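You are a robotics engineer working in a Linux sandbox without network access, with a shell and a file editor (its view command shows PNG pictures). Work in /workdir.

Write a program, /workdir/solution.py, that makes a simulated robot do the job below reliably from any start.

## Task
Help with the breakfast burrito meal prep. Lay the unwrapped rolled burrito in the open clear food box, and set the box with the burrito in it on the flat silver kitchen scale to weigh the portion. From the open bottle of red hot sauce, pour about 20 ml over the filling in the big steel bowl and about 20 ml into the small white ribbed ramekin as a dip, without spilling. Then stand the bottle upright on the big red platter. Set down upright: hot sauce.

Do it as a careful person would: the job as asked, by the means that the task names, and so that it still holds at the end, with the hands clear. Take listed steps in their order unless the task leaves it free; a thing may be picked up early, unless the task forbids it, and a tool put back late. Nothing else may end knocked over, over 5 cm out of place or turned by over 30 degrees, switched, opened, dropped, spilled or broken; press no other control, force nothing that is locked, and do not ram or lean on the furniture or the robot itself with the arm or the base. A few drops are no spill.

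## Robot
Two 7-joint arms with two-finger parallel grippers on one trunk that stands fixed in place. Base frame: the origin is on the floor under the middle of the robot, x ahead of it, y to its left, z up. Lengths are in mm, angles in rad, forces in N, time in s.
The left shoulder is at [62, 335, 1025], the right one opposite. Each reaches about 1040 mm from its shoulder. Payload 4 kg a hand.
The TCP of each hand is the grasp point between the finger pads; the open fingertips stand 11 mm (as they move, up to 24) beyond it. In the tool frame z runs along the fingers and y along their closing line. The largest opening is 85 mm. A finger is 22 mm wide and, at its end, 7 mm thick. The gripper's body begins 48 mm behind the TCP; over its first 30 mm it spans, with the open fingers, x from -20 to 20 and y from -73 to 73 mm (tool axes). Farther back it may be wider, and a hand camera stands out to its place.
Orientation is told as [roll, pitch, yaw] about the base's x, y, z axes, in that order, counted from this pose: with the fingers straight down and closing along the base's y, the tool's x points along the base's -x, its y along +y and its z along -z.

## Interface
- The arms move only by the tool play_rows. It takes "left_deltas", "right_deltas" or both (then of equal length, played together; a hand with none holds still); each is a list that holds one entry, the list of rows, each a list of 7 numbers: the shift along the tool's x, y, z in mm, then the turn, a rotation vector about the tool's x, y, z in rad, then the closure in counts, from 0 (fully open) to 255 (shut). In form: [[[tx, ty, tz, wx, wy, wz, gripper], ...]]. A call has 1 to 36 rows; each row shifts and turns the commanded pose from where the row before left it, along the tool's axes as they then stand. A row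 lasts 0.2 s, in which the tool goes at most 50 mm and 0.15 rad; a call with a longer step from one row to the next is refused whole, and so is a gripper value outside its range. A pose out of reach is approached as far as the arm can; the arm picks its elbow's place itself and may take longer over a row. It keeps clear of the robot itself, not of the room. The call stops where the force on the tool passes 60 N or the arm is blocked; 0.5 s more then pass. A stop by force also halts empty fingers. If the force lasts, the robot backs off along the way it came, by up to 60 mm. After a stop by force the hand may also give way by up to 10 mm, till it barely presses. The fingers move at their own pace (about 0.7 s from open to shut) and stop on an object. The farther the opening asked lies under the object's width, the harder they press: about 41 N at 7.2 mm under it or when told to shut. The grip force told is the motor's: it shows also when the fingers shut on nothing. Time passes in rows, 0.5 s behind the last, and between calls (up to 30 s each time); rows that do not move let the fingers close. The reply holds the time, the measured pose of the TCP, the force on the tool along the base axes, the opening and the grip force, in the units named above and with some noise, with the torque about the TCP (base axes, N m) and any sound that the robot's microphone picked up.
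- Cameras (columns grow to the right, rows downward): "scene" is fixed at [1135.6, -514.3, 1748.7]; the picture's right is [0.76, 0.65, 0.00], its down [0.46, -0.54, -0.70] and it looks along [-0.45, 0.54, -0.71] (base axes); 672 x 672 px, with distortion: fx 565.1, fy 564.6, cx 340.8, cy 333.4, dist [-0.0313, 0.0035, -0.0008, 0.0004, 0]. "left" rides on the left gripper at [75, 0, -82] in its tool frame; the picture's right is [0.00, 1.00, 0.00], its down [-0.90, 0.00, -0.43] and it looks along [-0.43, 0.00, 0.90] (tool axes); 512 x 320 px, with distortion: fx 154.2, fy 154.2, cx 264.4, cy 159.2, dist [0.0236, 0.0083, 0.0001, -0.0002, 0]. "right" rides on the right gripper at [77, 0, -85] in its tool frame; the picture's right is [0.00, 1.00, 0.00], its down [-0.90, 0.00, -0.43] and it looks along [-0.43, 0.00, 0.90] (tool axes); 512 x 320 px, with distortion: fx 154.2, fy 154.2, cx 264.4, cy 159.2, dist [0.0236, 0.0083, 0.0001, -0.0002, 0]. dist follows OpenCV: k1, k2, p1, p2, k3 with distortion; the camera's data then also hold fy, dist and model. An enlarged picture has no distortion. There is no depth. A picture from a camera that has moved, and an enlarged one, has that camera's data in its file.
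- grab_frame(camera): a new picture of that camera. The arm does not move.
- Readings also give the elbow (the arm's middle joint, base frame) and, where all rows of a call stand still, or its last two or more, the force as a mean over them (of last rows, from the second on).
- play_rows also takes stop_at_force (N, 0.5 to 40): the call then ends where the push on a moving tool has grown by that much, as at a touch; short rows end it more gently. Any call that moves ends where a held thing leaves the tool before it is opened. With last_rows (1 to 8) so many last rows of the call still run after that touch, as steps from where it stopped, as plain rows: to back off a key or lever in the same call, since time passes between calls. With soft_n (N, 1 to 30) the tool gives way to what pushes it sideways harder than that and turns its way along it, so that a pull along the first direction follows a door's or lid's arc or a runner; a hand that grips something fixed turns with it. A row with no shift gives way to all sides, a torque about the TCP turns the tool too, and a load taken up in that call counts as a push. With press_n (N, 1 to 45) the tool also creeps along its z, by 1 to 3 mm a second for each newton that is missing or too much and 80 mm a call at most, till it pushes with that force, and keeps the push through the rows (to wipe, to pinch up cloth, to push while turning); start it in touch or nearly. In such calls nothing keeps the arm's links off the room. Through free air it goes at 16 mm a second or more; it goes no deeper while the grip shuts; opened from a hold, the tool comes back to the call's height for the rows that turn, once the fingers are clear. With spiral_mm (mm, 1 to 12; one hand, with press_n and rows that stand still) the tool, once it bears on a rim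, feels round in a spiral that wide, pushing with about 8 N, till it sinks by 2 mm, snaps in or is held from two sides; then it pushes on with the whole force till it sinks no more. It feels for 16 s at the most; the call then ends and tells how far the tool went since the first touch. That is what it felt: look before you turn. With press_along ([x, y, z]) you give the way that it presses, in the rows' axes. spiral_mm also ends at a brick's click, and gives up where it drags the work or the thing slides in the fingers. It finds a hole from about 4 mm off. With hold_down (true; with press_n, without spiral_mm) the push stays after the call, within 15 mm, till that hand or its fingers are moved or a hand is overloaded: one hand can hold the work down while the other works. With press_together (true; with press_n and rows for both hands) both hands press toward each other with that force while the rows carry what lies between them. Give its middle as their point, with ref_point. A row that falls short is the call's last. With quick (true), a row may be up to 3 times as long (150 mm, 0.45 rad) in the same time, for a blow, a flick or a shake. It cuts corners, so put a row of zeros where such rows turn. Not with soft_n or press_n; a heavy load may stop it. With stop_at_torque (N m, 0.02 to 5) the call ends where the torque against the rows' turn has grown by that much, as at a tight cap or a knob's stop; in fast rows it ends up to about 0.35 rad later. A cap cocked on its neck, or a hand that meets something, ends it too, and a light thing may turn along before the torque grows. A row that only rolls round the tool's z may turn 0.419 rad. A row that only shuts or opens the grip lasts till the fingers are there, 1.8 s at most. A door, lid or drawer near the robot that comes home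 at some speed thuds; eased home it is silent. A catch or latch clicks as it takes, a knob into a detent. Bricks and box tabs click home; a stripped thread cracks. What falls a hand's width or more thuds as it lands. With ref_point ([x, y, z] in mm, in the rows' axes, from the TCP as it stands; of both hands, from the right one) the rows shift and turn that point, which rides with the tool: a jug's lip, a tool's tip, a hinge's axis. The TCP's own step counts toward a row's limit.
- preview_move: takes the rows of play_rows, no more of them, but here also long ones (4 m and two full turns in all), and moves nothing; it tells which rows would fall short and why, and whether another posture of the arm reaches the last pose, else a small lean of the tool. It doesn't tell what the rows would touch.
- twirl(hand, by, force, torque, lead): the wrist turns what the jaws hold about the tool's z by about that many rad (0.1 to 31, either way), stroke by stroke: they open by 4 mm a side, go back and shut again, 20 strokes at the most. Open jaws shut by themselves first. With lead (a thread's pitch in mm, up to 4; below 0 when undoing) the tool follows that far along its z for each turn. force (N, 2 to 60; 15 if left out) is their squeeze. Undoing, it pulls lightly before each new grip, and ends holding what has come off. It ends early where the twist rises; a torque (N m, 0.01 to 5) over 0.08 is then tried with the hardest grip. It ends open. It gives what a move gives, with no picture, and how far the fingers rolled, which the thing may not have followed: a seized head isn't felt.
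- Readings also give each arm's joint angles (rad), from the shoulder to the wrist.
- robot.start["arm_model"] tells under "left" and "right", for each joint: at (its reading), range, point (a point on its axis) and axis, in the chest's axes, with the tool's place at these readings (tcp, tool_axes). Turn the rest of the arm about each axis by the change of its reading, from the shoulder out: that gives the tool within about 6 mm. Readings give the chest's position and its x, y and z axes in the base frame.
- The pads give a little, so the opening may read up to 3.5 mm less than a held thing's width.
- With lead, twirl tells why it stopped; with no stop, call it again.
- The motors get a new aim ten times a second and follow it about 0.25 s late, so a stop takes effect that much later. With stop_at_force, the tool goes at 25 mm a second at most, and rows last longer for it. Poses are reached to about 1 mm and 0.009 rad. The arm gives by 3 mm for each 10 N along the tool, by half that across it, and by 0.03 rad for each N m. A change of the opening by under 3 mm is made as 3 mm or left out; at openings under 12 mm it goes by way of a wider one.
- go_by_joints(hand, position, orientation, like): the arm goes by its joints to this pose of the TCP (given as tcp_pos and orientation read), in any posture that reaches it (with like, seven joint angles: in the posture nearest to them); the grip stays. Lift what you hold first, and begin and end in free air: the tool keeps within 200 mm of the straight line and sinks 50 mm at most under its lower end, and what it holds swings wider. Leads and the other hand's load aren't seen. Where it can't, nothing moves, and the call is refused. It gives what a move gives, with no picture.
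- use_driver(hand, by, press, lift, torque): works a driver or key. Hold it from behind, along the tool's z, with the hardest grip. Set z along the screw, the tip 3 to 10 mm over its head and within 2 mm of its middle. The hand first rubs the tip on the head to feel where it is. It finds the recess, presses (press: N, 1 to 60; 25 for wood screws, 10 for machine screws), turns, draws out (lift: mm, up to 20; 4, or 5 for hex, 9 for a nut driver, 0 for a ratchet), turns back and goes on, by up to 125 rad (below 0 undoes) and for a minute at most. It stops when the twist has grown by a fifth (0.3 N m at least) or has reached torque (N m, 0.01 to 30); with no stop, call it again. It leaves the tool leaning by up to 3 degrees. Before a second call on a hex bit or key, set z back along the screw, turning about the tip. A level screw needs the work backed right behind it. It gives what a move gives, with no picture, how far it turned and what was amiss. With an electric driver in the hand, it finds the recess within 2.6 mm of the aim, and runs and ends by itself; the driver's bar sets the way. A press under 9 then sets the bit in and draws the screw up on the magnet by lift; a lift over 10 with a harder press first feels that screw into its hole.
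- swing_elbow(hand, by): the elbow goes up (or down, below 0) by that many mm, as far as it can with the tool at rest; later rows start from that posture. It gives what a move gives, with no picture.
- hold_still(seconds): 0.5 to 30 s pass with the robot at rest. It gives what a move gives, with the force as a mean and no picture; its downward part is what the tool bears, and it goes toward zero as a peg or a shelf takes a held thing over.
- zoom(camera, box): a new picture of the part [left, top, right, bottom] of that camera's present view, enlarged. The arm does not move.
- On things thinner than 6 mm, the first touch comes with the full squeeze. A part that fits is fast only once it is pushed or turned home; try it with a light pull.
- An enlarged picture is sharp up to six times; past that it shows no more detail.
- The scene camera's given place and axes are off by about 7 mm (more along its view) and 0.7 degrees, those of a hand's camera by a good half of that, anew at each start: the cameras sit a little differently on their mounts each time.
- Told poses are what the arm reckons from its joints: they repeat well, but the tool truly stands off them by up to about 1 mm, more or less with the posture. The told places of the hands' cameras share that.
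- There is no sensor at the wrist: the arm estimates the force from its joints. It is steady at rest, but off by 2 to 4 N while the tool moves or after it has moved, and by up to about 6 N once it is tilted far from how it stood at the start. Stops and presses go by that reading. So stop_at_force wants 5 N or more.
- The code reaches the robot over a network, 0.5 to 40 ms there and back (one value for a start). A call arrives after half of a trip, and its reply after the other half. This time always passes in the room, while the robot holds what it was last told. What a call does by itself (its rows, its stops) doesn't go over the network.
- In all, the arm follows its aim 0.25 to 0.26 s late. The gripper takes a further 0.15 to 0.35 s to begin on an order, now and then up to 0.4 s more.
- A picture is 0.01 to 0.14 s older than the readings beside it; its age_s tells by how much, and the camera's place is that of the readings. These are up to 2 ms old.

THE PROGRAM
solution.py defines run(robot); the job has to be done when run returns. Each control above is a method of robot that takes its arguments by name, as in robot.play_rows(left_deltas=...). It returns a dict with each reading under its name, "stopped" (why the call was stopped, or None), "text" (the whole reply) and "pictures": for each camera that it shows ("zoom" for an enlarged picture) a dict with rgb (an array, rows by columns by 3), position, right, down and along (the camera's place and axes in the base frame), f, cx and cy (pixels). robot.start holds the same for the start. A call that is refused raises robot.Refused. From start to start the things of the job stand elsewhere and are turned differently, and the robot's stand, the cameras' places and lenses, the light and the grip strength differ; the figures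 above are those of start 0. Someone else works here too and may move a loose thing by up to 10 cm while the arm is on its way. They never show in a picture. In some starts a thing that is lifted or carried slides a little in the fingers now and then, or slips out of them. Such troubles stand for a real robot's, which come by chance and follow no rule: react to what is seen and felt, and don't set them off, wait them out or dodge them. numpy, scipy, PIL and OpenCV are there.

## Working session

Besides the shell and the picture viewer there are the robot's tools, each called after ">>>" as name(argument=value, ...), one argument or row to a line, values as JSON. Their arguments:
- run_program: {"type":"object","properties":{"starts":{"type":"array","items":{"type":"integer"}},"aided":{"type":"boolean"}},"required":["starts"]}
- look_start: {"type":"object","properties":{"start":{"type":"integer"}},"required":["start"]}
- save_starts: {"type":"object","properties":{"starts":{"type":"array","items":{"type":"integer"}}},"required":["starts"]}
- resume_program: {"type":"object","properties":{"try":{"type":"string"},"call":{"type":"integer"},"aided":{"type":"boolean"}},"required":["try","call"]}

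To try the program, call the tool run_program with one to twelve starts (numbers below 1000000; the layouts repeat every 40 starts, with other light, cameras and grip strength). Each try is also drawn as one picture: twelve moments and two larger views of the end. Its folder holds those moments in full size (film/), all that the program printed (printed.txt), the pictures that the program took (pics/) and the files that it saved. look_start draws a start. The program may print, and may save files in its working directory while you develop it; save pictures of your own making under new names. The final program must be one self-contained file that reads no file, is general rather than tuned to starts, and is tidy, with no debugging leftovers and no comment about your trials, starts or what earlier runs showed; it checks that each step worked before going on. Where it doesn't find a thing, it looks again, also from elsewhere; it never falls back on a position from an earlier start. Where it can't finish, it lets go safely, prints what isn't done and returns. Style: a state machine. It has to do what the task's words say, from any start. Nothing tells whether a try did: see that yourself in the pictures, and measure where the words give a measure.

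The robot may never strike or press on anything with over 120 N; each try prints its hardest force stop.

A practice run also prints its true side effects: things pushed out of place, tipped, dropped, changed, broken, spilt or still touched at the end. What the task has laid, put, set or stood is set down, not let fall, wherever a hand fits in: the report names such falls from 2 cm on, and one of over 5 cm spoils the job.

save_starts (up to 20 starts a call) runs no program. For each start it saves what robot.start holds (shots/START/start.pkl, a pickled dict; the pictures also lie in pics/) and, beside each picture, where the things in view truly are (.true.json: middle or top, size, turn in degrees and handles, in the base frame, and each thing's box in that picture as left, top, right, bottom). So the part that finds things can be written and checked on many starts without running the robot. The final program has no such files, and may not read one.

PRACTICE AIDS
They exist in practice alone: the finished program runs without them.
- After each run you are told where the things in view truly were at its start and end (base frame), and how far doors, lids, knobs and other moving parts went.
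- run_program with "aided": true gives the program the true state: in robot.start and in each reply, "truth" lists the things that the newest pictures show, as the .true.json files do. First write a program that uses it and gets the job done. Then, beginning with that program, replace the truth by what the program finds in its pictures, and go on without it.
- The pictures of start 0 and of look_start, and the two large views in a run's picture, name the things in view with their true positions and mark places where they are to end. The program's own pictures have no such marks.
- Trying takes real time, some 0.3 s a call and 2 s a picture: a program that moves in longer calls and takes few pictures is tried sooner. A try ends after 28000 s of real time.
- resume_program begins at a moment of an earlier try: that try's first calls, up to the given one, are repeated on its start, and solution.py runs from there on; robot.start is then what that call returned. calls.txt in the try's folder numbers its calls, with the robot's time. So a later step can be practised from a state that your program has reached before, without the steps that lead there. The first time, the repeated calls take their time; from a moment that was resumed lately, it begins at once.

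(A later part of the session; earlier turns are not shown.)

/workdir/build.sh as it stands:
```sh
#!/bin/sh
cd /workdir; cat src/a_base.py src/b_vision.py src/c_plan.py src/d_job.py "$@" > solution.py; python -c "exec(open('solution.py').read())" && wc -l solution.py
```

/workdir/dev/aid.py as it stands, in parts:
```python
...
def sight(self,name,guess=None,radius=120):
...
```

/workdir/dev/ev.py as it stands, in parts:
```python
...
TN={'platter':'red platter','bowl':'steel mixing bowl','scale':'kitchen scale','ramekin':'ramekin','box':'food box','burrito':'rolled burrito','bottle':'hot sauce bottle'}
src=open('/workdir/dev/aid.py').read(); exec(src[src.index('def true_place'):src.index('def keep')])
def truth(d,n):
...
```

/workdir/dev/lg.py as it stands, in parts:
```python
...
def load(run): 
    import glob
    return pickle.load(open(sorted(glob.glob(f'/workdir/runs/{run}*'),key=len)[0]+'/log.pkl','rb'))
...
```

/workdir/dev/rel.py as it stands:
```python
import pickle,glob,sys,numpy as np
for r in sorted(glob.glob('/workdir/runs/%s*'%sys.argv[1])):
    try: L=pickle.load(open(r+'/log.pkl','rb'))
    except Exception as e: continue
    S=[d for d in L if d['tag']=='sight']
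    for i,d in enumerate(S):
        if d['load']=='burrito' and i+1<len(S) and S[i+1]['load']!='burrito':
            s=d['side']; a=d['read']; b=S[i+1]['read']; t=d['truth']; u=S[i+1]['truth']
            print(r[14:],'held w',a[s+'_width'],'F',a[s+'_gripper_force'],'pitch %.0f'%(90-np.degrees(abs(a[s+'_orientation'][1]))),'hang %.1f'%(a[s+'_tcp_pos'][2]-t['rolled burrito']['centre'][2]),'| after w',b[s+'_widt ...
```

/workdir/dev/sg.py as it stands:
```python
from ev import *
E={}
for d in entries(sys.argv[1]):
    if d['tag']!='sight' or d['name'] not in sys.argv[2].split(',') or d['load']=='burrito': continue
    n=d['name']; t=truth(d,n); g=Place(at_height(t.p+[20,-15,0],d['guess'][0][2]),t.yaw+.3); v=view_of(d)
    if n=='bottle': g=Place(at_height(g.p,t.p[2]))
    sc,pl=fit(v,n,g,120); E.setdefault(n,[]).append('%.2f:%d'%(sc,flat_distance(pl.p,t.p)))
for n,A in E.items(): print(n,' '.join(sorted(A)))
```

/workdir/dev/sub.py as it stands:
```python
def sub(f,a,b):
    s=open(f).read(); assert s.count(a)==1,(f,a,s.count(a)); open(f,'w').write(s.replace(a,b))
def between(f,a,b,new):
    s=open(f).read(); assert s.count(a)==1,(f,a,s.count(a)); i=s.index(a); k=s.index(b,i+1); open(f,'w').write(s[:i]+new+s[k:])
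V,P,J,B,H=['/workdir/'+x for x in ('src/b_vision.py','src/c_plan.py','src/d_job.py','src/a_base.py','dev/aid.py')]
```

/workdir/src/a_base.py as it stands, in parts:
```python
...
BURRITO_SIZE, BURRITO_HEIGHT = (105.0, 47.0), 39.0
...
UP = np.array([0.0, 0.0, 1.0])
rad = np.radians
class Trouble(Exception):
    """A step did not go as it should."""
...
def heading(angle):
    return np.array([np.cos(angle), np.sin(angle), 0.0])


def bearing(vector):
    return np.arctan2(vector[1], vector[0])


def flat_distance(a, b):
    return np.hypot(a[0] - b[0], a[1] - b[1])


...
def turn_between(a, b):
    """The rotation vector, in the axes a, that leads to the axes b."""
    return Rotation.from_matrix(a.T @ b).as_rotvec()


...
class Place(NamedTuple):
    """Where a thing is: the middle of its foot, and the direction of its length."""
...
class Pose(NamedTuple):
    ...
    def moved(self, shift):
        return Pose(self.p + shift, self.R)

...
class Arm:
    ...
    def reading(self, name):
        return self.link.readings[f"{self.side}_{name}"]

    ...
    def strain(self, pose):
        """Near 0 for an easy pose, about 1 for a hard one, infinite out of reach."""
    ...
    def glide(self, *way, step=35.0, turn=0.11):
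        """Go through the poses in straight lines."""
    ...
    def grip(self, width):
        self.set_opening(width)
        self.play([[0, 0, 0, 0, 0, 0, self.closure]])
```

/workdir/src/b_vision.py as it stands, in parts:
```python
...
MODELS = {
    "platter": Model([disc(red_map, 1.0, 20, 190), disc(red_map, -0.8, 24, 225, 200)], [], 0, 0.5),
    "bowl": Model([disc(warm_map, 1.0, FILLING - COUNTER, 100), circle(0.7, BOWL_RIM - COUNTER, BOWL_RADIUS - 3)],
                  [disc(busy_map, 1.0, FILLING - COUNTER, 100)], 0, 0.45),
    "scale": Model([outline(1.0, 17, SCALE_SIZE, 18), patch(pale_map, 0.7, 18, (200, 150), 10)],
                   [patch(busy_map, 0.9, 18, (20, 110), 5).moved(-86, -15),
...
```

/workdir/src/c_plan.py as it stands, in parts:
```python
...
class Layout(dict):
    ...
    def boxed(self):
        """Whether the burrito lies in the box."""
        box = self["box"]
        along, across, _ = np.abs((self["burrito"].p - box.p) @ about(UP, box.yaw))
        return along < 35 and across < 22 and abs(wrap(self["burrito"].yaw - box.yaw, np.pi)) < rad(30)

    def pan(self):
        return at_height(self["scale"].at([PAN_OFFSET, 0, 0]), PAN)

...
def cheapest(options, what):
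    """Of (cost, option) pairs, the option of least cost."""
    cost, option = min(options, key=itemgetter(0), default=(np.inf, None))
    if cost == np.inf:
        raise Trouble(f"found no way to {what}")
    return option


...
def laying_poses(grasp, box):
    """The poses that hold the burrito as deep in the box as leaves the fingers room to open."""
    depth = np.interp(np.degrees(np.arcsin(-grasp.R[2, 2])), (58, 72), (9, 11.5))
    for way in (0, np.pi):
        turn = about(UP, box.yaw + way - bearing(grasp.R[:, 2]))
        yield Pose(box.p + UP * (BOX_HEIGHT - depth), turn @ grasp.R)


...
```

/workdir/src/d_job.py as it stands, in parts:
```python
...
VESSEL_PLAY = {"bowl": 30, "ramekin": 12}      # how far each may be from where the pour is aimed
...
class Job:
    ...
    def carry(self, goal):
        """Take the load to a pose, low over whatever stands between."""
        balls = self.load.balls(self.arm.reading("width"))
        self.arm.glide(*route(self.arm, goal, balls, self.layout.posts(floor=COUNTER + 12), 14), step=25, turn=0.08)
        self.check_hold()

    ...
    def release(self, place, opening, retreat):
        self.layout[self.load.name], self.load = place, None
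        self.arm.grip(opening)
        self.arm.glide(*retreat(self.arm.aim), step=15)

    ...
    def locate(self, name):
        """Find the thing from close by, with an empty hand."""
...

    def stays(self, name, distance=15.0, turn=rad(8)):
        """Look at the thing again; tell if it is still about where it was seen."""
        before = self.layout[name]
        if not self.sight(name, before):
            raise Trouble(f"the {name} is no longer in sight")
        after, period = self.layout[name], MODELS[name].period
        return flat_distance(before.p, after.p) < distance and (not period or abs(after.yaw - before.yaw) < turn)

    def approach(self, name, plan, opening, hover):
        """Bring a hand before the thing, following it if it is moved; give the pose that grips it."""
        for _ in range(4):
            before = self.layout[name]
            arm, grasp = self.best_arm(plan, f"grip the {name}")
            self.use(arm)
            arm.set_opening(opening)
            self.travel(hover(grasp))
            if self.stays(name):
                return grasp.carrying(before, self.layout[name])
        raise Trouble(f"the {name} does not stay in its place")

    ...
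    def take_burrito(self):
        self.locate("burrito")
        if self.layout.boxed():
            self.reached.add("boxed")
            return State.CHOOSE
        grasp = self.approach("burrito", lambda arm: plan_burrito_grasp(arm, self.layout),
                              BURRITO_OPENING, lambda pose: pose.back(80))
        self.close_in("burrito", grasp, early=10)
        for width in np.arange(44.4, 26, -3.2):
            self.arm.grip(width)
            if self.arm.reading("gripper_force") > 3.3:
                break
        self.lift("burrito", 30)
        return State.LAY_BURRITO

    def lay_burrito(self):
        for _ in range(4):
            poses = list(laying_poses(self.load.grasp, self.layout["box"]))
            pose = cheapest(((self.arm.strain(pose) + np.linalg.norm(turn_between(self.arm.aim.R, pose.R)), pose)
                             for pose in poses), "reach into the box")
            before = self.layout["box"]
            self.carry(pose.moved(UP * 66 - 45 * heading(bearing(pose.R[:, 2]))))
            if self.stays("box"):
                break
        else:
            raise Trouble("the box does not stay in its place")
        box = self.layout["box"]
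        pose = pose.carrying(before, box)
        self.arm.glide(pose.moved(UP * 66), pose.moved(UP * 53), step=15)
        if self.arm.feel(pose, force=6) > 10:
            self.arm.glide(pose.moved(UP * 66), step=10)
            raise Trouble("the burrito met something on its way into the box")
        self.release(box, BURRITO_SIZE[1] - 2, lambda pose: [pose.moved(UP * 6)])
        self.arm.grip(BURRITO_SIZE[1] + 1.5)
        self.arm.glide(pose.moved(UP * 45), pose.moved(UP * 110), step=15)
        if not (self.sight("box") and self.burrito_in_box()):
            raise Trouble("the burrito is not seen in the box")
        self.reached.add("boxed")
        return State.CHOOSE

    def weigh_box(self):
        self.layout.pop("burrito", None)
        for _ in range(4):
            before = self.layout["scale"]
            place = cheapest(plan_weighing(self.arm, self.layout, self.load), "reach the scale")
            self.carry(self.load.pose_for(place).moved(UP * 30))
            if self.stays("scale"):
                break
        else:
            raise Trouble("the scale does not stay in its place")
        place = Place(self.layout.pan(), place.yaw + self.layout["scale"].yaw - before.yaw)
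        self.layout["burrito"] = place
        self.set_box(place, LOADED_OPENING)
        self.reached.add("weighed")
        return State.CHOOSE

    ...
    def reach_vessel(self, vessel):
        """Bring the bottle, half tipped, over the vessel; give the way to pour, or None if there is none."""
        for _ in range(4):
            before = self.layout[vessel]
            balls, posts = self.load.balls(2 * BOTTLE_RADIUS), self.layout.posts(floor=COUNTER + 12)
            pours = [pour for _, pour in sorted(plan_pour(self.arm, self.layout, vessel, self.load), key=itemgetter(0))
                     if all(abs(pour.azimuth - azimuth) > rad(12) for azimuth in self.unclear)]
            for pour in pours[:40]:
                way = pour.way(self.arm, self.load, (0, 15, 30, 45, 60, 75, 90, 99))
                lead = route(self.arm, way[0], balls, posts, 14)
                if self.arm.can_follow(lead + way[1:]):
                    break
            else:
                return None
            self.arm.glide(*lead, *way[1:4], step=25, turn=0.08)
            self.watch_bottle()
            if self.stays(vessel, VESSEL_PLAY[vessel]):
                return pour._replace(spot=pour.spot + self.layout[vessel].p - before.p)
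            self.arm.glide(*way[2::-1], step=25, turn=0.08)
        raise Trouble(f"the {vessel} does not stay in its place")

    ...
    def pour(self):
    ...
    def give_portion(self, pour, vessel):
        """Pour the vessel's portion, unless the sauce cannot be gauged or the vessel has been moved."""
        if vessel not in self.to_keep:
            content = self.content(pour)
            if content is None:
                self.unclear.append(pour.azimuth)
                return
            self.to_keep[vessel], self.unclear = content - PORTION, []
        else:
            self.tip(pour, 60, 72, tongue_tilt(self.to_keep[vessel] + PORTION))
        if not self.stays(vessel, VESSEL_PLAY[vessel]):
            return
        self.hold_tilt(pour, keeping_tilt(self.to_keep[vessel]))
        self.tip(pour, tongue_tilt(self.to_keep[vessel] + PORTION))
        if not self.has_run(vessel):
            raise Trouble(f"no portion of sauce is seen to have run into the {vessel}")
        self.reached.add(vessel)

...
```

```bash
cd /workdir && python - <<'E'
import sys; sys.path.insert(0,'/workdir/dev')
from sub import *
sub(J,'''        self.release(box, BURRITO_SIZE[1] - 2, lambda pose: [pose.moved(UP * 6)])
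        self.arm.grip(BURRITO_SIZE[1] + 1.5)
        self.arm.glide(pose.moved(UP * 45), pose.moved(UP * 110), step=15)
''','''        self.layout["burrito"], self.load = box, None
        self.draw_out(pose)
''')
sub(J,'''    def weigh_box(self):
''','''    def draw_out(self, pose):
        """Let the burrito go and leave the box, whose walls catch fingers that open too early."""
        for opening in (44.4, 43.2, 42.0):
            self.arm.grip(opening)
            for rise, width in ((28, 50), (42, 58)):
                self.arm.glide(pose.moved(UP * rise), step=10)
                self.arm.grip(width)
            if self.arm.reading("width") > 54:
                self.arm.glide(pose.moved(UP * 110), step=15)
                return
            self.arm.glide(pose, step=10)
            self.arm.grip(38)
        self.arm.grip(41.2)
        raise Trouble("the fingers do not come free of the box")

    def weigh_box(self):
''')
sub(J,'''        for width in np.arange(44.4, 26, -3.2):
            self.arm.grip(width)
            if self.arm.reading("gripper_force") > 3.3:
''','''        for width in (44.4, 38.0, 34.8, 31.6):
            self.arm.grip(width)
            if width < 40 and self.arm.reading("gripper_force") > 3:
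''')
sub(J,'''        self.locate("burrito")
        if self.layout.boxed():''','''        for name in ("box", "burrito"):
            self.locate(name)
        if self.layout.boxed():''')
between(J,'    def stays(self, name','    def approach(','''    def stays(self, name, distance=15.0, turn=rad(8)):
        """Look at the thing again; tell if it is still about where it was seen."""
        before = self.layout[name]
        if not self.sight(name, before):
            raise Trouble(f"the {name} is no longer in sight")
        after, period = self.layout[name], MODELS[name].period
        if flat_distance(before.p, after.p) > distance or (period and abs(after.yaw - before.yaw) > turn):
            return False
        if self.load:       # it hides a part of the thing, so the earlier look was the better one
            self.layout[name] = before
        return True

''')
between(J,'    def lay_burrito(self):','        self.arm.glide(pose.moved(UP * 66), pose.moved(UP * 53)','''    def lay_burrito(self):
        for _ in range(4):
            box = self.layout["box"]
            pose = cheapest(((self.arm.strain(pose) + np.linalg.norm(turn_between(self.arm.aim.R, pose.R)), pose)
                             for pose in laying_poses(self.load.grasp, box)), "reach into the box")
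            self.carry(pose.moved(UP * 66 - 45 * heading(bearing(pose.R[:, 2]))))
            if self.stays("box", 9):
                break
        else:
            raise Trouble("the box does not stay in its place")
''')
sub(J,'''            before = self.layout["scale"]
            place = cheapest(plan_weighing''','''            place = cheapest(plan_weighing''')
sub(J,'''        place = Place(self.layout.pan(), place.yaw + self.layout["scale"].yaw - before.yaw)
''','')
sub(J,'''            before = self.layout[vessel]
            balls, posts =''','''            balls, posts =''')
sub(J,'''                return pour._replace(spot=pour.spot + self.layout[vessel].p - before.p)''','''                return pour''')
sub(J,'''        if not self.stays(vessel, VESSEL_PLAY[vessel]):
            return
''','''        if vessel == "ramekin" and not self.stays(vessel, VESSEL_PLAY[vessel]):
            return
''')
E
./build.sh dev/aid.py; cd dev; timeout 500 python sg.py 016,018 bottle
```

```text
1579 solution.py
bottle 0.07:15 0.08:1 0.09:1 0.09:2 0.09:2 0.10:2 0.10:2 0.10:2 0.11:1 0.11:2 0.11:2 0.11:2 0.11:2 0.11:2 0.11:2 0.11:3 0.11:3 0.11:3 0.12:1 0.12:3 0.12:3 0.12:4 0.13:1 0.13:2 0.13:3 0.13:5 0.14:1 0.14:2 0.14:3 0.15:1 0.15:3 0.15:4 0.16:3 0.16:4 0.18:1 0.18:2 0.18:5 0.19:2 0.19:4 0.20:1 0.21:1 0.21:2 0.22:1 0.22:3 0.22:5 0.26:1 0.26:1 0.26:2 0.26:3 0.26:4 0.26:4 0.27:4 0.31:2 0.32:2 0.33:1 0.34:1 0.35:2 0.36:1
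```

>>> run_program(
  starts=[10,11,14,15,16,17],
  aided=true,
)

```text
start 10: the program ran to its end; ended at 491 s after 264 calls; force stops 0; side effects: none; picture: runs/020_start10/film.png
truly, at the start (base frame, mm): rolled burrito middle [766.0, 172.0, 932.0]; food box top [856.0, 452.0, 914.0], turned 118.0 degrees; food box middle [856.0, 452.0, 940.0], turned 118.0 degrees; kitchen scale pan top [648.0, 410.0, 928.0], turned -90.0 degrees; hot sauce bottle middle [681.0, -209.0, 1001.0], turned 153.0 degrees; steel mixing bowl middle [1004.0, -57.0, 963.0], turned 180.0 degrees; ramekin middle [948.0, 233.0, 933.0], turned -173.0 degrees; red platter top [664.0, 81.0, 914.0], turned 180.0 degrees; lid middle [600.0, -180.0, 919.0], turned 180.0 degrees; kitchen scale tare button middle [544.0, 355.0, 929.0], slid to -0.0 (shut 0.0, open 2.0)
truly, at the end (base frame, mm): rolled burrito middle [650.0, 419.0, 947.0]; food box top [647.0, 413.0, 932.0], turned -179.0 degrees; food box middle [647.0, 413.0, 958.0], turned -179.0 degrees; kitchen scale pan top [648.0, 410.0, 928.0], turned -90.0 degrees; hot sauce bottle middle [692.0, -207.0, 1001.0], turned 157.0 degrees; steel mixing bowl middle [1004.0, -57.0, 963.0], turned 180.0 degrees; ramekin middle [948.0, 233.0, 933.0], turned -173.0 degrees; red platter top [664.0, 81.0, 914.0], turned 180.0 degrees
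truly, parts that move: kitchen scale tare button slides from 0 (shut) to 2 (open) mm: -0 at the start, -0 to -0 on the way, -0 at the end
GAUGE bowl 82.0 aside 75 left
GAUGE ramekin 54.1 aside -75 left
POUR: the ramekin is no longer in sight
POUR: the ramekin is no longer in sight
POUR: the ramekin is no longer in sight
POUR: the ramekin is no longer in sight
Not done: pour sauce into the ramekin; stand the bottle on the platter

start 11: the program ran to its end; ended at 384 s after 220 calls; force stops 0; side effects: none; picture: runs/020_start11/film.png
truly, at the start (base frame, mm): rolled burrito middle [716.0, 172.0, 932.0]; food box middle [841.0, 474.0, 940.0], turned -138.0 degrees; kitchen scale pan top [598.0, 410.0, 928.0], turned -90.0 degrees; hot sauce bottle middle [678.0, -207.0, 1001.0], turned -14.0 degrees; steel mixing bowl middle [954.0, -57.0, 963.0], turned 180.0 degrees; ramekin middle [946.0, 277.0, 933.0], turned -177.0 degrees; red platter top [614.0, 81.0, 914.0], turned 180.0 degrees; lid middle [550.0, -180.0, 919.0], turned 180.0 degrees; kitchen scale tare button middle [494.0, 355.0, 929.0], slid to -0.0 (shut 0.0, open 2.0); red platter middle [614.0, 101.0, 922.0], turned 180.0 degrees
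truly, at the end (base frame, mm): rolled burrito middle [605.0, 417.0, 947.0]; food box top [601.0, 409.0, 932.0], turned -180.0 degrees; food box middle [601.0, 409.0, 958.0], turned -180.0 degrees; hot sauce bottle middle [680.0, -210.0, 1001.0], turned -13.0 degrees; steel mixing bowl middle [954.0, -57.0, 963.0], turned 180.0 degrees; ramekin middle [946.0, 277.0, 933.0], turned -177.0 degrees; red platter top [614.0, 81.0, 914.0], turned 180.0 degrees
truly, parts that move: kitchen scale tare button slides from 0 (shut) to 2 (open) mm: -0 at the start, -0 to -0 on the way, -0 at the end
STAGE_BOX: the left arm fell short of its aim
RECOVER: the left arm fell short of its aim
GAUGE bowl 74.0 aside -75 left
GAUGE ramekin 52.1 aside -75 left
POUR: the ramekin is no longer in sight
POUR: the ramekin is no longer in sight
Not done: pour sauce into the ramekin; stand the bottle on the platter

start 14: the program ran to its end; ended at 230 s after 125 calls; force stops 0; side effects: none; picture: runs/020_start14/film.png
truly, at the start (base frame, mm): rolled burrito middle [561.0, 451.0, 932.0]; food box top [481.0, 821.0, 914.0], turned -67.0 degrees; food box middle [481.0, 821.0, 940.0], turned -67.0 degrees; kitchen scale pan top [310.0, 536.0, 928.0], turned -45.0 degrees; hot sauce bottle middle [766.0, 132.0, 1001.0], turned 23.0 degrees; steel mixing bowl middle [891.0, 458.0, 963.0], turned -135.0 degrees; ramekin middle [700.0, 762.0, 933.0], turned 122.0 degrees; red platter top [554.0, 315.0, 914.0], turned -135.0 degrees; kitchen scale tare button middle [275.0, 424.0, 929.0], slid to -0.0 (shut 0.0, open 2.0); kitchen scale middle [297.0, 523.0, 919.0], turned -45.0 degrees; red platter middle [539.0, 329.0, 922.0], turned -135.0 degrees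; lid middle [693.0, 85.0, 919.0], turned -135.0 degrees
truly, at the end (base frame, mm): rolled burrito middle [538.0, 318.0, 933.0]; food box top [534.0, 309.0, 918.0], turned -162.0 degrees; food box middle [534.0, 309.0, 944.0], turned -162.0 degrees; kitchen scale pan top [310.0, 536.0, 928.0], turned -45.0 degrees; hot sauce bottle middle [766.0, 132.0, 1001.0], turned 23.0 degrees; steel mixing bowl middle [891.0, 458.0, 963.0], turned -135.0 degrees; ramekin middle [700.0, 762.0, 933.0], turned 122.0 degrees; red platter top [554.0, 315.0, 914.0], turned -135.0 degrees; kitchen scale middle [297.0, 523.0, 919.0], turned -45.0 degrees; kitchen scale tare button middle [275.0, 424.0, 929.0], slid to -0.0 (shut 0.0, open 2.0)
truly, parts that move: kitchen scale tare button slides from 0 (shut) to 2 (open) mm: -0 at the start, -0 to -0 on the way, -0 at the end
TAKE_BOX: the fingers met something on the way to the box
TAKE_BOX: the fingers met something on the way to the box
TAKE_BOX: the fingers met something on the way to the box
WEIGH_BOX: found no way to reach the scale
Not done: set the box on the scale; pour sauce over the filling; pour sauce into the ramekin; stand the bottle on the platter

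start 15: the program ran to its end; ended at 224 s after 116 calls; force stops 0; side effects: none; picture: runs/020_start15/film.png
truly, at the start (base frame, mm): rolled burrito middle [716.0, 172.0, 932.0]; food box top [882.0, 530.0, 914.0], turned -48.0 degrees; food box middle [882.0, 530.0, 940.0], turned -48.0 degrees; kitchen scale pan top [598.0, 410.0, 928.0], turned -90.0 degrees; hot sauce bottle middle [717.0, -212.0, 1001.0], turned -85.0 degrees; steel mixing bowl middle [954.0, -57.0, 963.0], turned 180.0 degrees; ramekin middle [873.0, 377.0, 933.0], turned 92.0 degrees; red platter top [614.0, 81.0, 914.0], turned 180.0 degrees; kitchen scale tare button middle [494.0, 355.0, 929.0], slid to -0.0 (shut 0.0, open 2.0); lid middle [550.0, -180.0, 919.0], turned 180.0 degrees; red platter middle [614.0, 101.0, 922.0], turned 180.0 degrees
truly, at the end (base frame, mm): rolled burrito middle [594.0, 106.0, 933.0]; food box top [589.0, 109.0, 918.0], turned -93.0 degrees; food box middle [589.0, 109.0, 944.0], turned -93.0 degrees; kitchen scale pan top [598.0, 410.0, 928.0], turned -90.0 degrees; hot sauce bottle middle [717.0, -212.0, 1001.0], turned -85.0 degrees; steel mixing bowl middle [954.0, -57.0, 963.0], turned 180.0 degrees; ramekin middle [873.0, 377.0, 933.0], turned 92.0 degrees; red platter top [617.0, 82.0, 914.0], turned 180.0 degrees
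truly, parts that move: kitchen scale tare button slides from 0 (shut) to 2 (open) mm: -0 at the start, -0 to -0 on the way, -0 at the end; island right drawer slides from 0 (shut) to 360 (open) mm: 0 at the start, 0 to 0 on the way, 0 at the end
TAKE_BOX: the fingers met something on the way to the box
TAKE_BOX: the fingers met something on the way to the box
TAKE_BOX: the fingers met something on the way to the box
TAKE_BOX: the fingers met something on the way to the box
Not done: set the box on the scale; pour sauce over the filling; pour sauce into the ramekin; stand the bottle on the platter

start 16: the program ran to its end; ended at 457 s after 241 calls; force stops 0; side effects: none; picture: runs/020_start16/film.png
truly, at the start (base frame, mm): rolled burrito middle [766.0, 72.0, 932.0]; food box top [953.0, 327.0, 914.0], turned 133.0 degrees; food box middle [953.0, 327.0, 940.0], turned 133.0 degrees; kitchen scale pan top [648.0, 310.0, 928.0], turned -90.0 degrees; hot sauce bottle middle [730.0, -259.0, 1001.0], turned 37.0 degrees; steel mixing bowl middle [1004.0, -157.0, 963.0], turned 180.0 degrees; ramekin middle [927.0, 138.0, 933.0], turned 25.0 degrees; red platter top [664.0, -19.0, 914.0], turned 180.0 degrees; kitchen scale tare button middle [544.0, 255.0, 929.0], slid to -0.0 (shut 0.0, open 2.0); lid middle [600.0, -280.0, 919.0], turned 180.0 degrees
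truly, at the end (base frame, mm): rolled burrito middle [655.0, 318.0, 947.0]; food box top [650.0, 312.0, 932.0], turned 180.0 degrees; food box middle [650.0, 312.0, 958.0], turned 180.0 degrees; kitchen scale pan top [648.0, 310.0, 928.0], turned -90.0 degrees; hot sauce bottle middle [747.0, -272.0, 1001.0], turned 42.0 degrees; steel mixing bowl middle [1004.0, -157.0, 963.0], turned 180.0 degrees; ramekin middle [927.0, 138.0, 933.0], turned 25.0 degrees; red platter top [664.0, -19.0, 914.0], turned 180.0 degrees
truly, parts that move: kitchen scale tare button slides from 0 (shut) to 2 (open) mm: -0 at the start, -0 to -0 on the way, -0 at the end; island right drawer slides from 0 (shut) to 360 (open) mm: 0 at the start, 0 to 0 on the way, 0 at the end
GAUGE bowl 63.3 aside -75 left
GAUGE ramekin None aside -75 left
POUR: the ramekin is no longer in sight
POUR: the ramekin is no longer in sight
POUR: the bottle has slid in the fingers
POUR: the ramekin is no longer in sight
Not done: pour sauce into the ramekin; stand the bottle on the platter

start 17: the program ran to its end; ended at 476 s after 256 calls; force stops 0; side effects: none; picture: runs/020_start17/film.png
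truly, at the start (base frame, mm): rolled burrito middle [716.0, 122.0, 932.0]; food box top [887.0, 481.0, 914.0], turned 161.0 degrees; food box middle [887.0, 481.0, 940.0], turned 161.0 degrees; kitchen scale pan top [598.0, 360.0, 928.0], turned -90.0 degrees; hot sauce bottle middle [642.0, -263.0, 1001.0], turned -138.0 degrees; steel mixing bowl middle [954.0, -107.0, 963.0], turned 180.0 degrees; ramekin middle [880.0, 150.0, 933.0], turned 180.0 degrees; red platter top [614.0, 31.0, 914.0], turned 180.0 degrees; kitchen scale tare button middle [494.0, 305.0, 929.0], slid to -0.0 (shut 0.0, open 2.0); lid middle [550.0, -230.0, 919.0], turned 180.0 degrees; red platter middle [614.0, 51.0, 922.0], turned 180.0 degrees; kitchen scale middle [580.0, 360.0, 919.0], turned -90.0 degrees
truly, at the end (base frame, mm): rolled burrito middle [606.0, 372.0, 947.0]; food box top [597.0, 365.0, 932.0], turned -179.0 degrees; food box middle [597.0, 365.0, 958.0], turned -179.0 degrees; kitchen scale pan top [598.0, 360.0, 928.0], turned -90.0 degrees; hot sauce bottle middle [648.0, -271.0, 1001.0], turned -138.0 degrees; steel mixing bowl middle [954.0, -107.0, 963.0], turned 180.0 degrees; ramekin middle [880.0, 150.0, 933.0], turned 180.0 degrees; red platter top [615.0, 31.0, 914.0], turned 180.0 degrees
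truly, parts that move: kitchen scale tare button slides from 0 (shut) to 2 (open) mm: -0 at the start, -0 to -0 on the way, -0 at the end; island right drawer slides from 0 (shut) to 360 (open) mm: 0 at the start, 0 to 0 on the way, 0 at the end; island middle top drawer slides from 0 (shut) to 360 (open) mm: 0 at the start, 0 to 0 on the way, 0 at the end
GAUGE bowl 61.8 aside -75 left
GAUGE ramekin None aside -75 left
POUR: the ramekin is no longer in sight
POUR: the ramekin is no longer in sight
POUR: the ramekin is no longer in sight
POUR: the ramekin is no longer in sight
Not done: pour sauce into the ramekin; stand the bottle on the platter
```

```bash
cd /workdir; python dev/rel.py 020; for s in 14 15; do echo "== $s"; grep -v "neck\|lead" runs/020_start$s/log.txt | sed 's/the force on the tool changed.*tool got//' | cut -c1-200 | awk 'NR>6' | grep -v "burrito True\|platter True\|scale True"; done; echo == 11; grep -v "neck\|lead" runs/020_start11/log.txt | sed -n 6,18p | cut -c1-200;  for s in 10 16 17; do echo "== $s"; awk '/^POUR/{n++} n>=1' runs/020_start$s/log.txt | sed 's/ True slide/ sl/; s/ w 4.*//' | awk '/^RECOVER/{exit} 1' | tr -s ' ' | tr '\n' '|' | sed 's/| neck t[0-9.]* tilt/,/g'; echo; done
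```

```text
020_start10 held w 35.6 F 4.9 pitch 72 hang 19.6 | after w 58.4 z 49.0 box [2. 0. 0.] 0.0 burr-box [  7.  -4. -10.]
020_start11 held w 37.5 F 3.6 pitch 71 hang 24.3 | after w 58.5 z 53.1 box [0. 0. 0.] 0.0 burr-box [  6.   5. -11.]
020_start14 held w 38.0 F 3.3 pitch 72 hang 19.1 | after w 58.0 z 48.6 box [ 0. -2.  0.] 0.0 burr-box [  4.   7. -11.]
020_start15 held w 35.7 F 3.9 pitch 72 hang 18.8 | after w 58.3 z 45.9 box [1. 1. 0.] 0.0 burr-box [  5.  -3. -11.]
020_start16 held w 36.3 F 4.7 pitch 66 hang 18.7 | after w 58.5 z 48.2 box [2. 1. 0.] 0.0 burr-box [  7.  -4. -11.]
020_start17 held w 39.2 F 3.3 pitch 72 hang 19.2 | after w 58.3 z 50.1 box [2. 4. 0.] 0.0 burr-box [ 12.   1. -11.]
== 14
   sight t62.4 box True score 0.67 err [2. 2. 0.] 1.0
   sight t66.8 box True score 0.62 err [0. 2. 0.] -1.0
TAKE_BOX: the fingers met something on the way to the box
RECOVER t73.9 real 267 left [-0.15, 0.78, 1.22, 1.29, -0.59, 1.18, -0.73]
TAKE_BOX t73.9 real 267 left [-0.15, 0.78, 1.22, 1.29, -0.59, 1.18, -0.73]
   sight t85.3 box True score 0.65 err [2. 2. 0.] 1.0
   sight t89.6 box True score 0.60 err [0. 2. 0.] -1.0
TAKE_BOX: the fingers met something on the way to the box
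RECOVER t96.7 real 305 left [2.07, -0.61, 2.59, 1.28, 0.66, 1.18, -1.55]
TAKE_BOX t96.7 real 305 left [2.07, -0.61, 2.59, 1.28, 0.66, 1.18, -1.55]
   sight t108.1 box True score 0.65 err [2. 2. 0.] 1.0
   sight t112.5 box True score 0.63 err [0. 2. 0.] -1.0
TAKE_BOX: the fingers met something on the way to the box
RECOVER t119.5 real 343 left [2.07, -0.6, 2.59, 1.28, 0.66, 1.18, -1.55]
TAKE_BOX t119.5 real 343 left [2.07, -0.6, 2.59, 1.28, 0.66, 1.18, -1.55]
   sight t130.6 box True score 0.69 err [2. 2. 0.] 0.0
   sight t135.3 box True score 0.61 err [0. 2. 0.] -1.0
STAGE_BOX t143.8 real 384 left [2.04, -0.65, 2.56, 1.27, 0.7, 1.17, -1.56]
   sight t157.4 box True score 0.85 err [ 1.3 -0.5  0. ] 1.0
TAKE_BURRITO t157.4 real 413 left [1.71, -0.24, 1.61, 1.86, 0.3, 0.91, -0.48]
   sight t160.6 box True score 0.82 err [ 2.3 -0.5  0. ] 1.0
LAY_BURRITO t176.9 real 465 left [1.99, -0.72, 1.78, 1.72, 0.82, 1.01, -0.29]
   sight t179.7 box True score 0.61 err [2.3 2.5 0. ] -2.0
   sight t193.3 box True score 0.76 err [-1.7  3.5  0. ] 1.0
TAKE_BOX t193.3 real 533 left [2.3, -0.4, 1.84, 1.63, 0.64, 1.2, -0.87]
   sight t203.5 box True score 0.81 err [0.3 2.5 0. ] 1.0
   sight t207.9 box True score 0.88 err [3.3 0.5 0. ] 2.0
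WEIGH_BOX t216.7 real 597 left [0.74, 0.42, 1.18, 1.77, -0.6, 1.06, 0.3]
WEIGH_BOX: found no way to reach the scale
FINISH t216.7 real 597 left [0.74, 0.42, 1.18, 1.77, -0.6, 1.06, 0.3]
Not done: set the box on the scale; pour sauce over the filling; pour sauce into the ramekin; stand the bottle on the platter
== 15
   sight t66.2 box True score 0.71 err [ 7. -4.  0.] 0.0
   sight t69.5 box True score 0.53 err [ 7. -6.  0.] -2.0
STAGE_BOX t78.0 real 274 left [-0.27, 0.87, -0.08, 0.92, 0.42, 0.7, -0.74]
   sight t91.7 box True score 0.85 err [ 0.1 -4.3  0. ] -1.0
TAKE_BURRITO t91.7 real 304 left [-0.59, 0.18, -0.88, 2.01, 0.13, 0.32, -0.12]
   sight t94.5 box True score 0.92 err [ 0.1 -0.3  0. ] 0.0
LAY_BURRITO t113.3 real 366 left [-0.22, 0.93, -0.95, 0.97, 0.6, 1.23, 0.39]
   sight t116.6 box True score 0.61 err [ 2.1 -4.3  0. ] -2.0
   sight t130.3 box True score 0.82 err [ 5.1 -3.3  0. ] 0.0
TAKE_BOX t130.3 real 420 left [-0.22, 0.84, -1.23, 0.99, 0.55, 1.54, 0.9]
   sight t140.4 box True score 0.71 err [ 0.1 -2.3  0. ] -2.0
   sight t145.9 box True score 0.72 err [-2.9 -0.3  0. ] 0.0
TAKE_BOX: the fingers met something on the way to the box
RECOVER t152.8 real 473 left [-2.35, -0.54, -2.26, 1.42, -0.65, 1.3, 1.79]
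TAKE_BOX t152.8 real 473 left [-2.35, -0.54, -2.26, 1.42, -0.65, 1.3, 1.79]
   sight t161.9 box True score 0.70 err [ 0.1 -3.3  0. ] -2.0
   sight t167.2 box True score 0.72 err [-3.9 -0.3  0. ] -1.0
TAKE_BOX: the fingers met something on the way to the box
RECOVER t174.2 real 532 left [-2.36, -0.54, -2.26, 1.42, -0.65, 1.3, 1.81]
TAKE_BOX t174.2 real 532 left [-2.36, -0.54, -2.26, 1.42, -0.65, 1.3, 1.81]
   sight t183.2 box True score 0.71 err [ 0.1 -2.3  0. ] -2.0
   sight t188.6 box True score 0.71 err [-3.9 -0.3  0. ] -1.0
TAKE_BOX: the fingers met something on the way to the box
RECOVER t195.6 real 590 left [-2.35, -0.54, -2.26, 1.42, -0.65, 1.3, 1.81]
TAKE_BOX t195.6 real 590 left [-2.35, -0.54, -2.26, 1.42, -0.65, 1.3, 1.81]
   sight t204.4 box True score 0.71 err [ 0.1 -2.3  0. ] -2.0
   sight t209.9 box True score 0.72 err [-3.9 -0.3  0. ] 0.0
TAKE_BOX: the fingers met something on the way to the box
FINISH t216.8 real 649 left [-2.35, -0.54, -2.27, 1.42, -0.64, 1.29, 1.78]
Not done: set the box on the scale; pour sauce over the filling; pour sauce into the ramekin; stand the bottle on the platter
== 11
   sight t62.7 platter True score 0.93 err [1. 0. 0.] 0.0
   sight t66.3 box True score 0.56 err [0. 1. 0.] -5.0
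   sight t70.0 box True score 0.53 err [1. 0. 0.] -2.0
STAGE_BOX t78.9 real 276 left [-0.22, 0.85, -0.14, 0.86, 0.33, 0.95, -0.7]
STAGE_BOX: the left arm fell short of its aim
RECOVER t86.1 real 298 left [-0.04, 0.41, -0.5, 1.72, 0.3, 0.49, -0.35]
RECOVER: the left arm fell short of its aim
RECOVER t91.2 real 310 left [-0.21, 0.88, -0.11, 0.82, 0.32, 1.0, -0.68]
   stop t95.9 stopped in row 9 (left hand): the force on the tool changed by as much as was asked; the commanded pose now lies on the row's line, as far along as the tool got [] off aim [ 0.4 -0.6 16.
TAKE_BOX t98.9 real 327 left [-0.19, 0.72, -0.1, 0.93, 0.3, 1.0, -0.71]
   sight t102.4 burrito True score 0.75 err [-4.  4.  0.] 0.3
   sight t105.0 platter True score 0.93 err [2. 0. 0.] 0.0
   sight t108.5 box True score 0.55 err [ 4. -2.  0.] 0.0
== 10
POUR t197.0 real 563 left [0.7, 0.81, -0.01, 1.55, -0.01, -0.53, 0.02], 44.83 sl 0.2 gap 59.8| sight t203.0 bowl True score 0.69 err [3. 6. 0.] 2.0, 72.00 sl 0.0 gap 49.8, 76.25 sl 0.0 gap 43.8, 78.47 sl 0.0 gap 40.5, 80.09 sl 0.0 gap 41.5, 82.01 sl 0.0 gap 38.2, 83.08 sl 0.0 gap 34.8, 83.53 sl 0.2 gap 34.5, 84.36 sl 0.0 gap 32.8, 84.75 sl 0.0 gap 31.2, 85.46 sl 0.0 gap 26.5, 85.79 sl 0.2 gap 19.8|GAUGE bowl 82.0 aside 75 left| held 90.20 for 89.95 keep 62.0 [-70. 26.9 185. ], 85.68 sl 0.0 gap 36.5|POUR t238.7 real 1174 left [0.83, 0.97, 0.68, 0.82, -0.31, 0.18, -0.25], 44.96 sl 0.0 gap 59.8| sight t246.2 ramekin True score 0.93 err [0. 3. 0.] 0.0, 87.17 sl -1.0 gap 27.2, 87.71 sl -1.2 gap 26.2, 87.88 sl -1.2 gap 26.8, 88.52 sl -0.8 gap 27.0, 88.52 sl -0.8 gap 26.8, 89.14 sl -1.0 gap 25.8, 89.60 sl -1.0 gap 25.8, 90.23 sl -1.0 gap 15.5|GAUGE ramekin 54.1 aside -75 left| sight t256.0 ramekin False score 0.26 err [5. 3. 0.] 0.0|POUR: the ramekin is no longer in sight|
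== 16
POUR t190.7 real 543 left [0.76, 0.94, 0.08, 1.25, 0.08, -0.36, -0.13], 45.05 sl 0.5 gap 59.8| sight t197.9 bowl True score 0.61 err [-6. -7. 0.] 4.0, 71.91 sl 0.0 gap 53.8, 76.12 sl 0.0 gap 49.5, 80.04 sl 0.2 gap 43.2, 82.40 sl -0.2 gap 41.5, 84.19 sl -0.2 gap 39.5, 85.74 sl -0.2 gap 36.2, 86.70 sl -0.5 gap 33.8, 87.13 sl -0.8 gap 31.8, 87.63 sl -0.5 gap 29.0, 88.17 sl -0.5 gap 25.5, 88.52 sl -0.2 gap 19.8|GAUGE bowl 63.3 aside -75 left| held 92.53 for 92.41 keep 43.3 [-56.2 49.7 170. ], 88.38 sl -0.5 gap 39.5|POUR t231.8 real 1098 left [0.1, 1.15, -0.75, 0.52, 0.39, 0.3, 0.29], 45.13 sl -4.2 gap 55.0| sight t237.6 ramekin True score 0.92 err [-2. 0. 0.] 0.0, 90.12 sl -1.0 gap 20.5|GAUGE ramekin None aside -75 left| sight t242.0 ramekin False score 0.42 err [1. 2. 0.] 0.0|POUR: the ramekin is no longer in sight|
== 17
POUR t191.1 real 558 left [0.79, 0.83, -0.01, 1.52, -0.01, -0.51, 0.02], 44.99 sl 0.5 gap 33.5| sight t198.9 bowl True score 0.63 err [-2. 6. 0.] 4.0, 72.14 sl 0.8 gap 47.5, 75.68 sl 0.8 gap 51.0, 79.94 sl 0.5 gap 44.8, 82.57 sl 0.2 gap 42.5, 84.61 sl 0.2 gap 39.0, 85.88 sl 0.5 gap 35.5, 86.67 sl 0.5 gap 34.0, 87.53 sl 0.8 gap 32.5, 87.93 sl 0.5 gap 30.8, 88.49 sl 0.5 gap 23.5, 89.02 sl 0.5 gap 15.5|GAUGE bowl 61.8 aside -75 left| held 92.34 for 92.60 keep 41.8 [-70.9 24.4 170. ], 88.77 sl 0.2 gap 10.0, 88.77 sl 0.2 gap 36.8|POUR t238.0 real 1158 left [0.47, 0.76, 0.19, 1.19, -0.09, -0.1, -0.05], 45.15 sl 0.5 gap 59.8| sight t243.6 ramekin True score 0.92 err [1. 2. 0.] 0.0, 90.43 sl 0.2 gap 33.8, 90.96 sl 0.2 gap 53.5, 95.02 sl 0.2 gap 10.0|GAUGE ramekin None aside -75 left| sight t250.1 ramekin False score 0.26 err [8. 4. 0.] 0.0|POUR: the ramekin is no longer in sight|
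```

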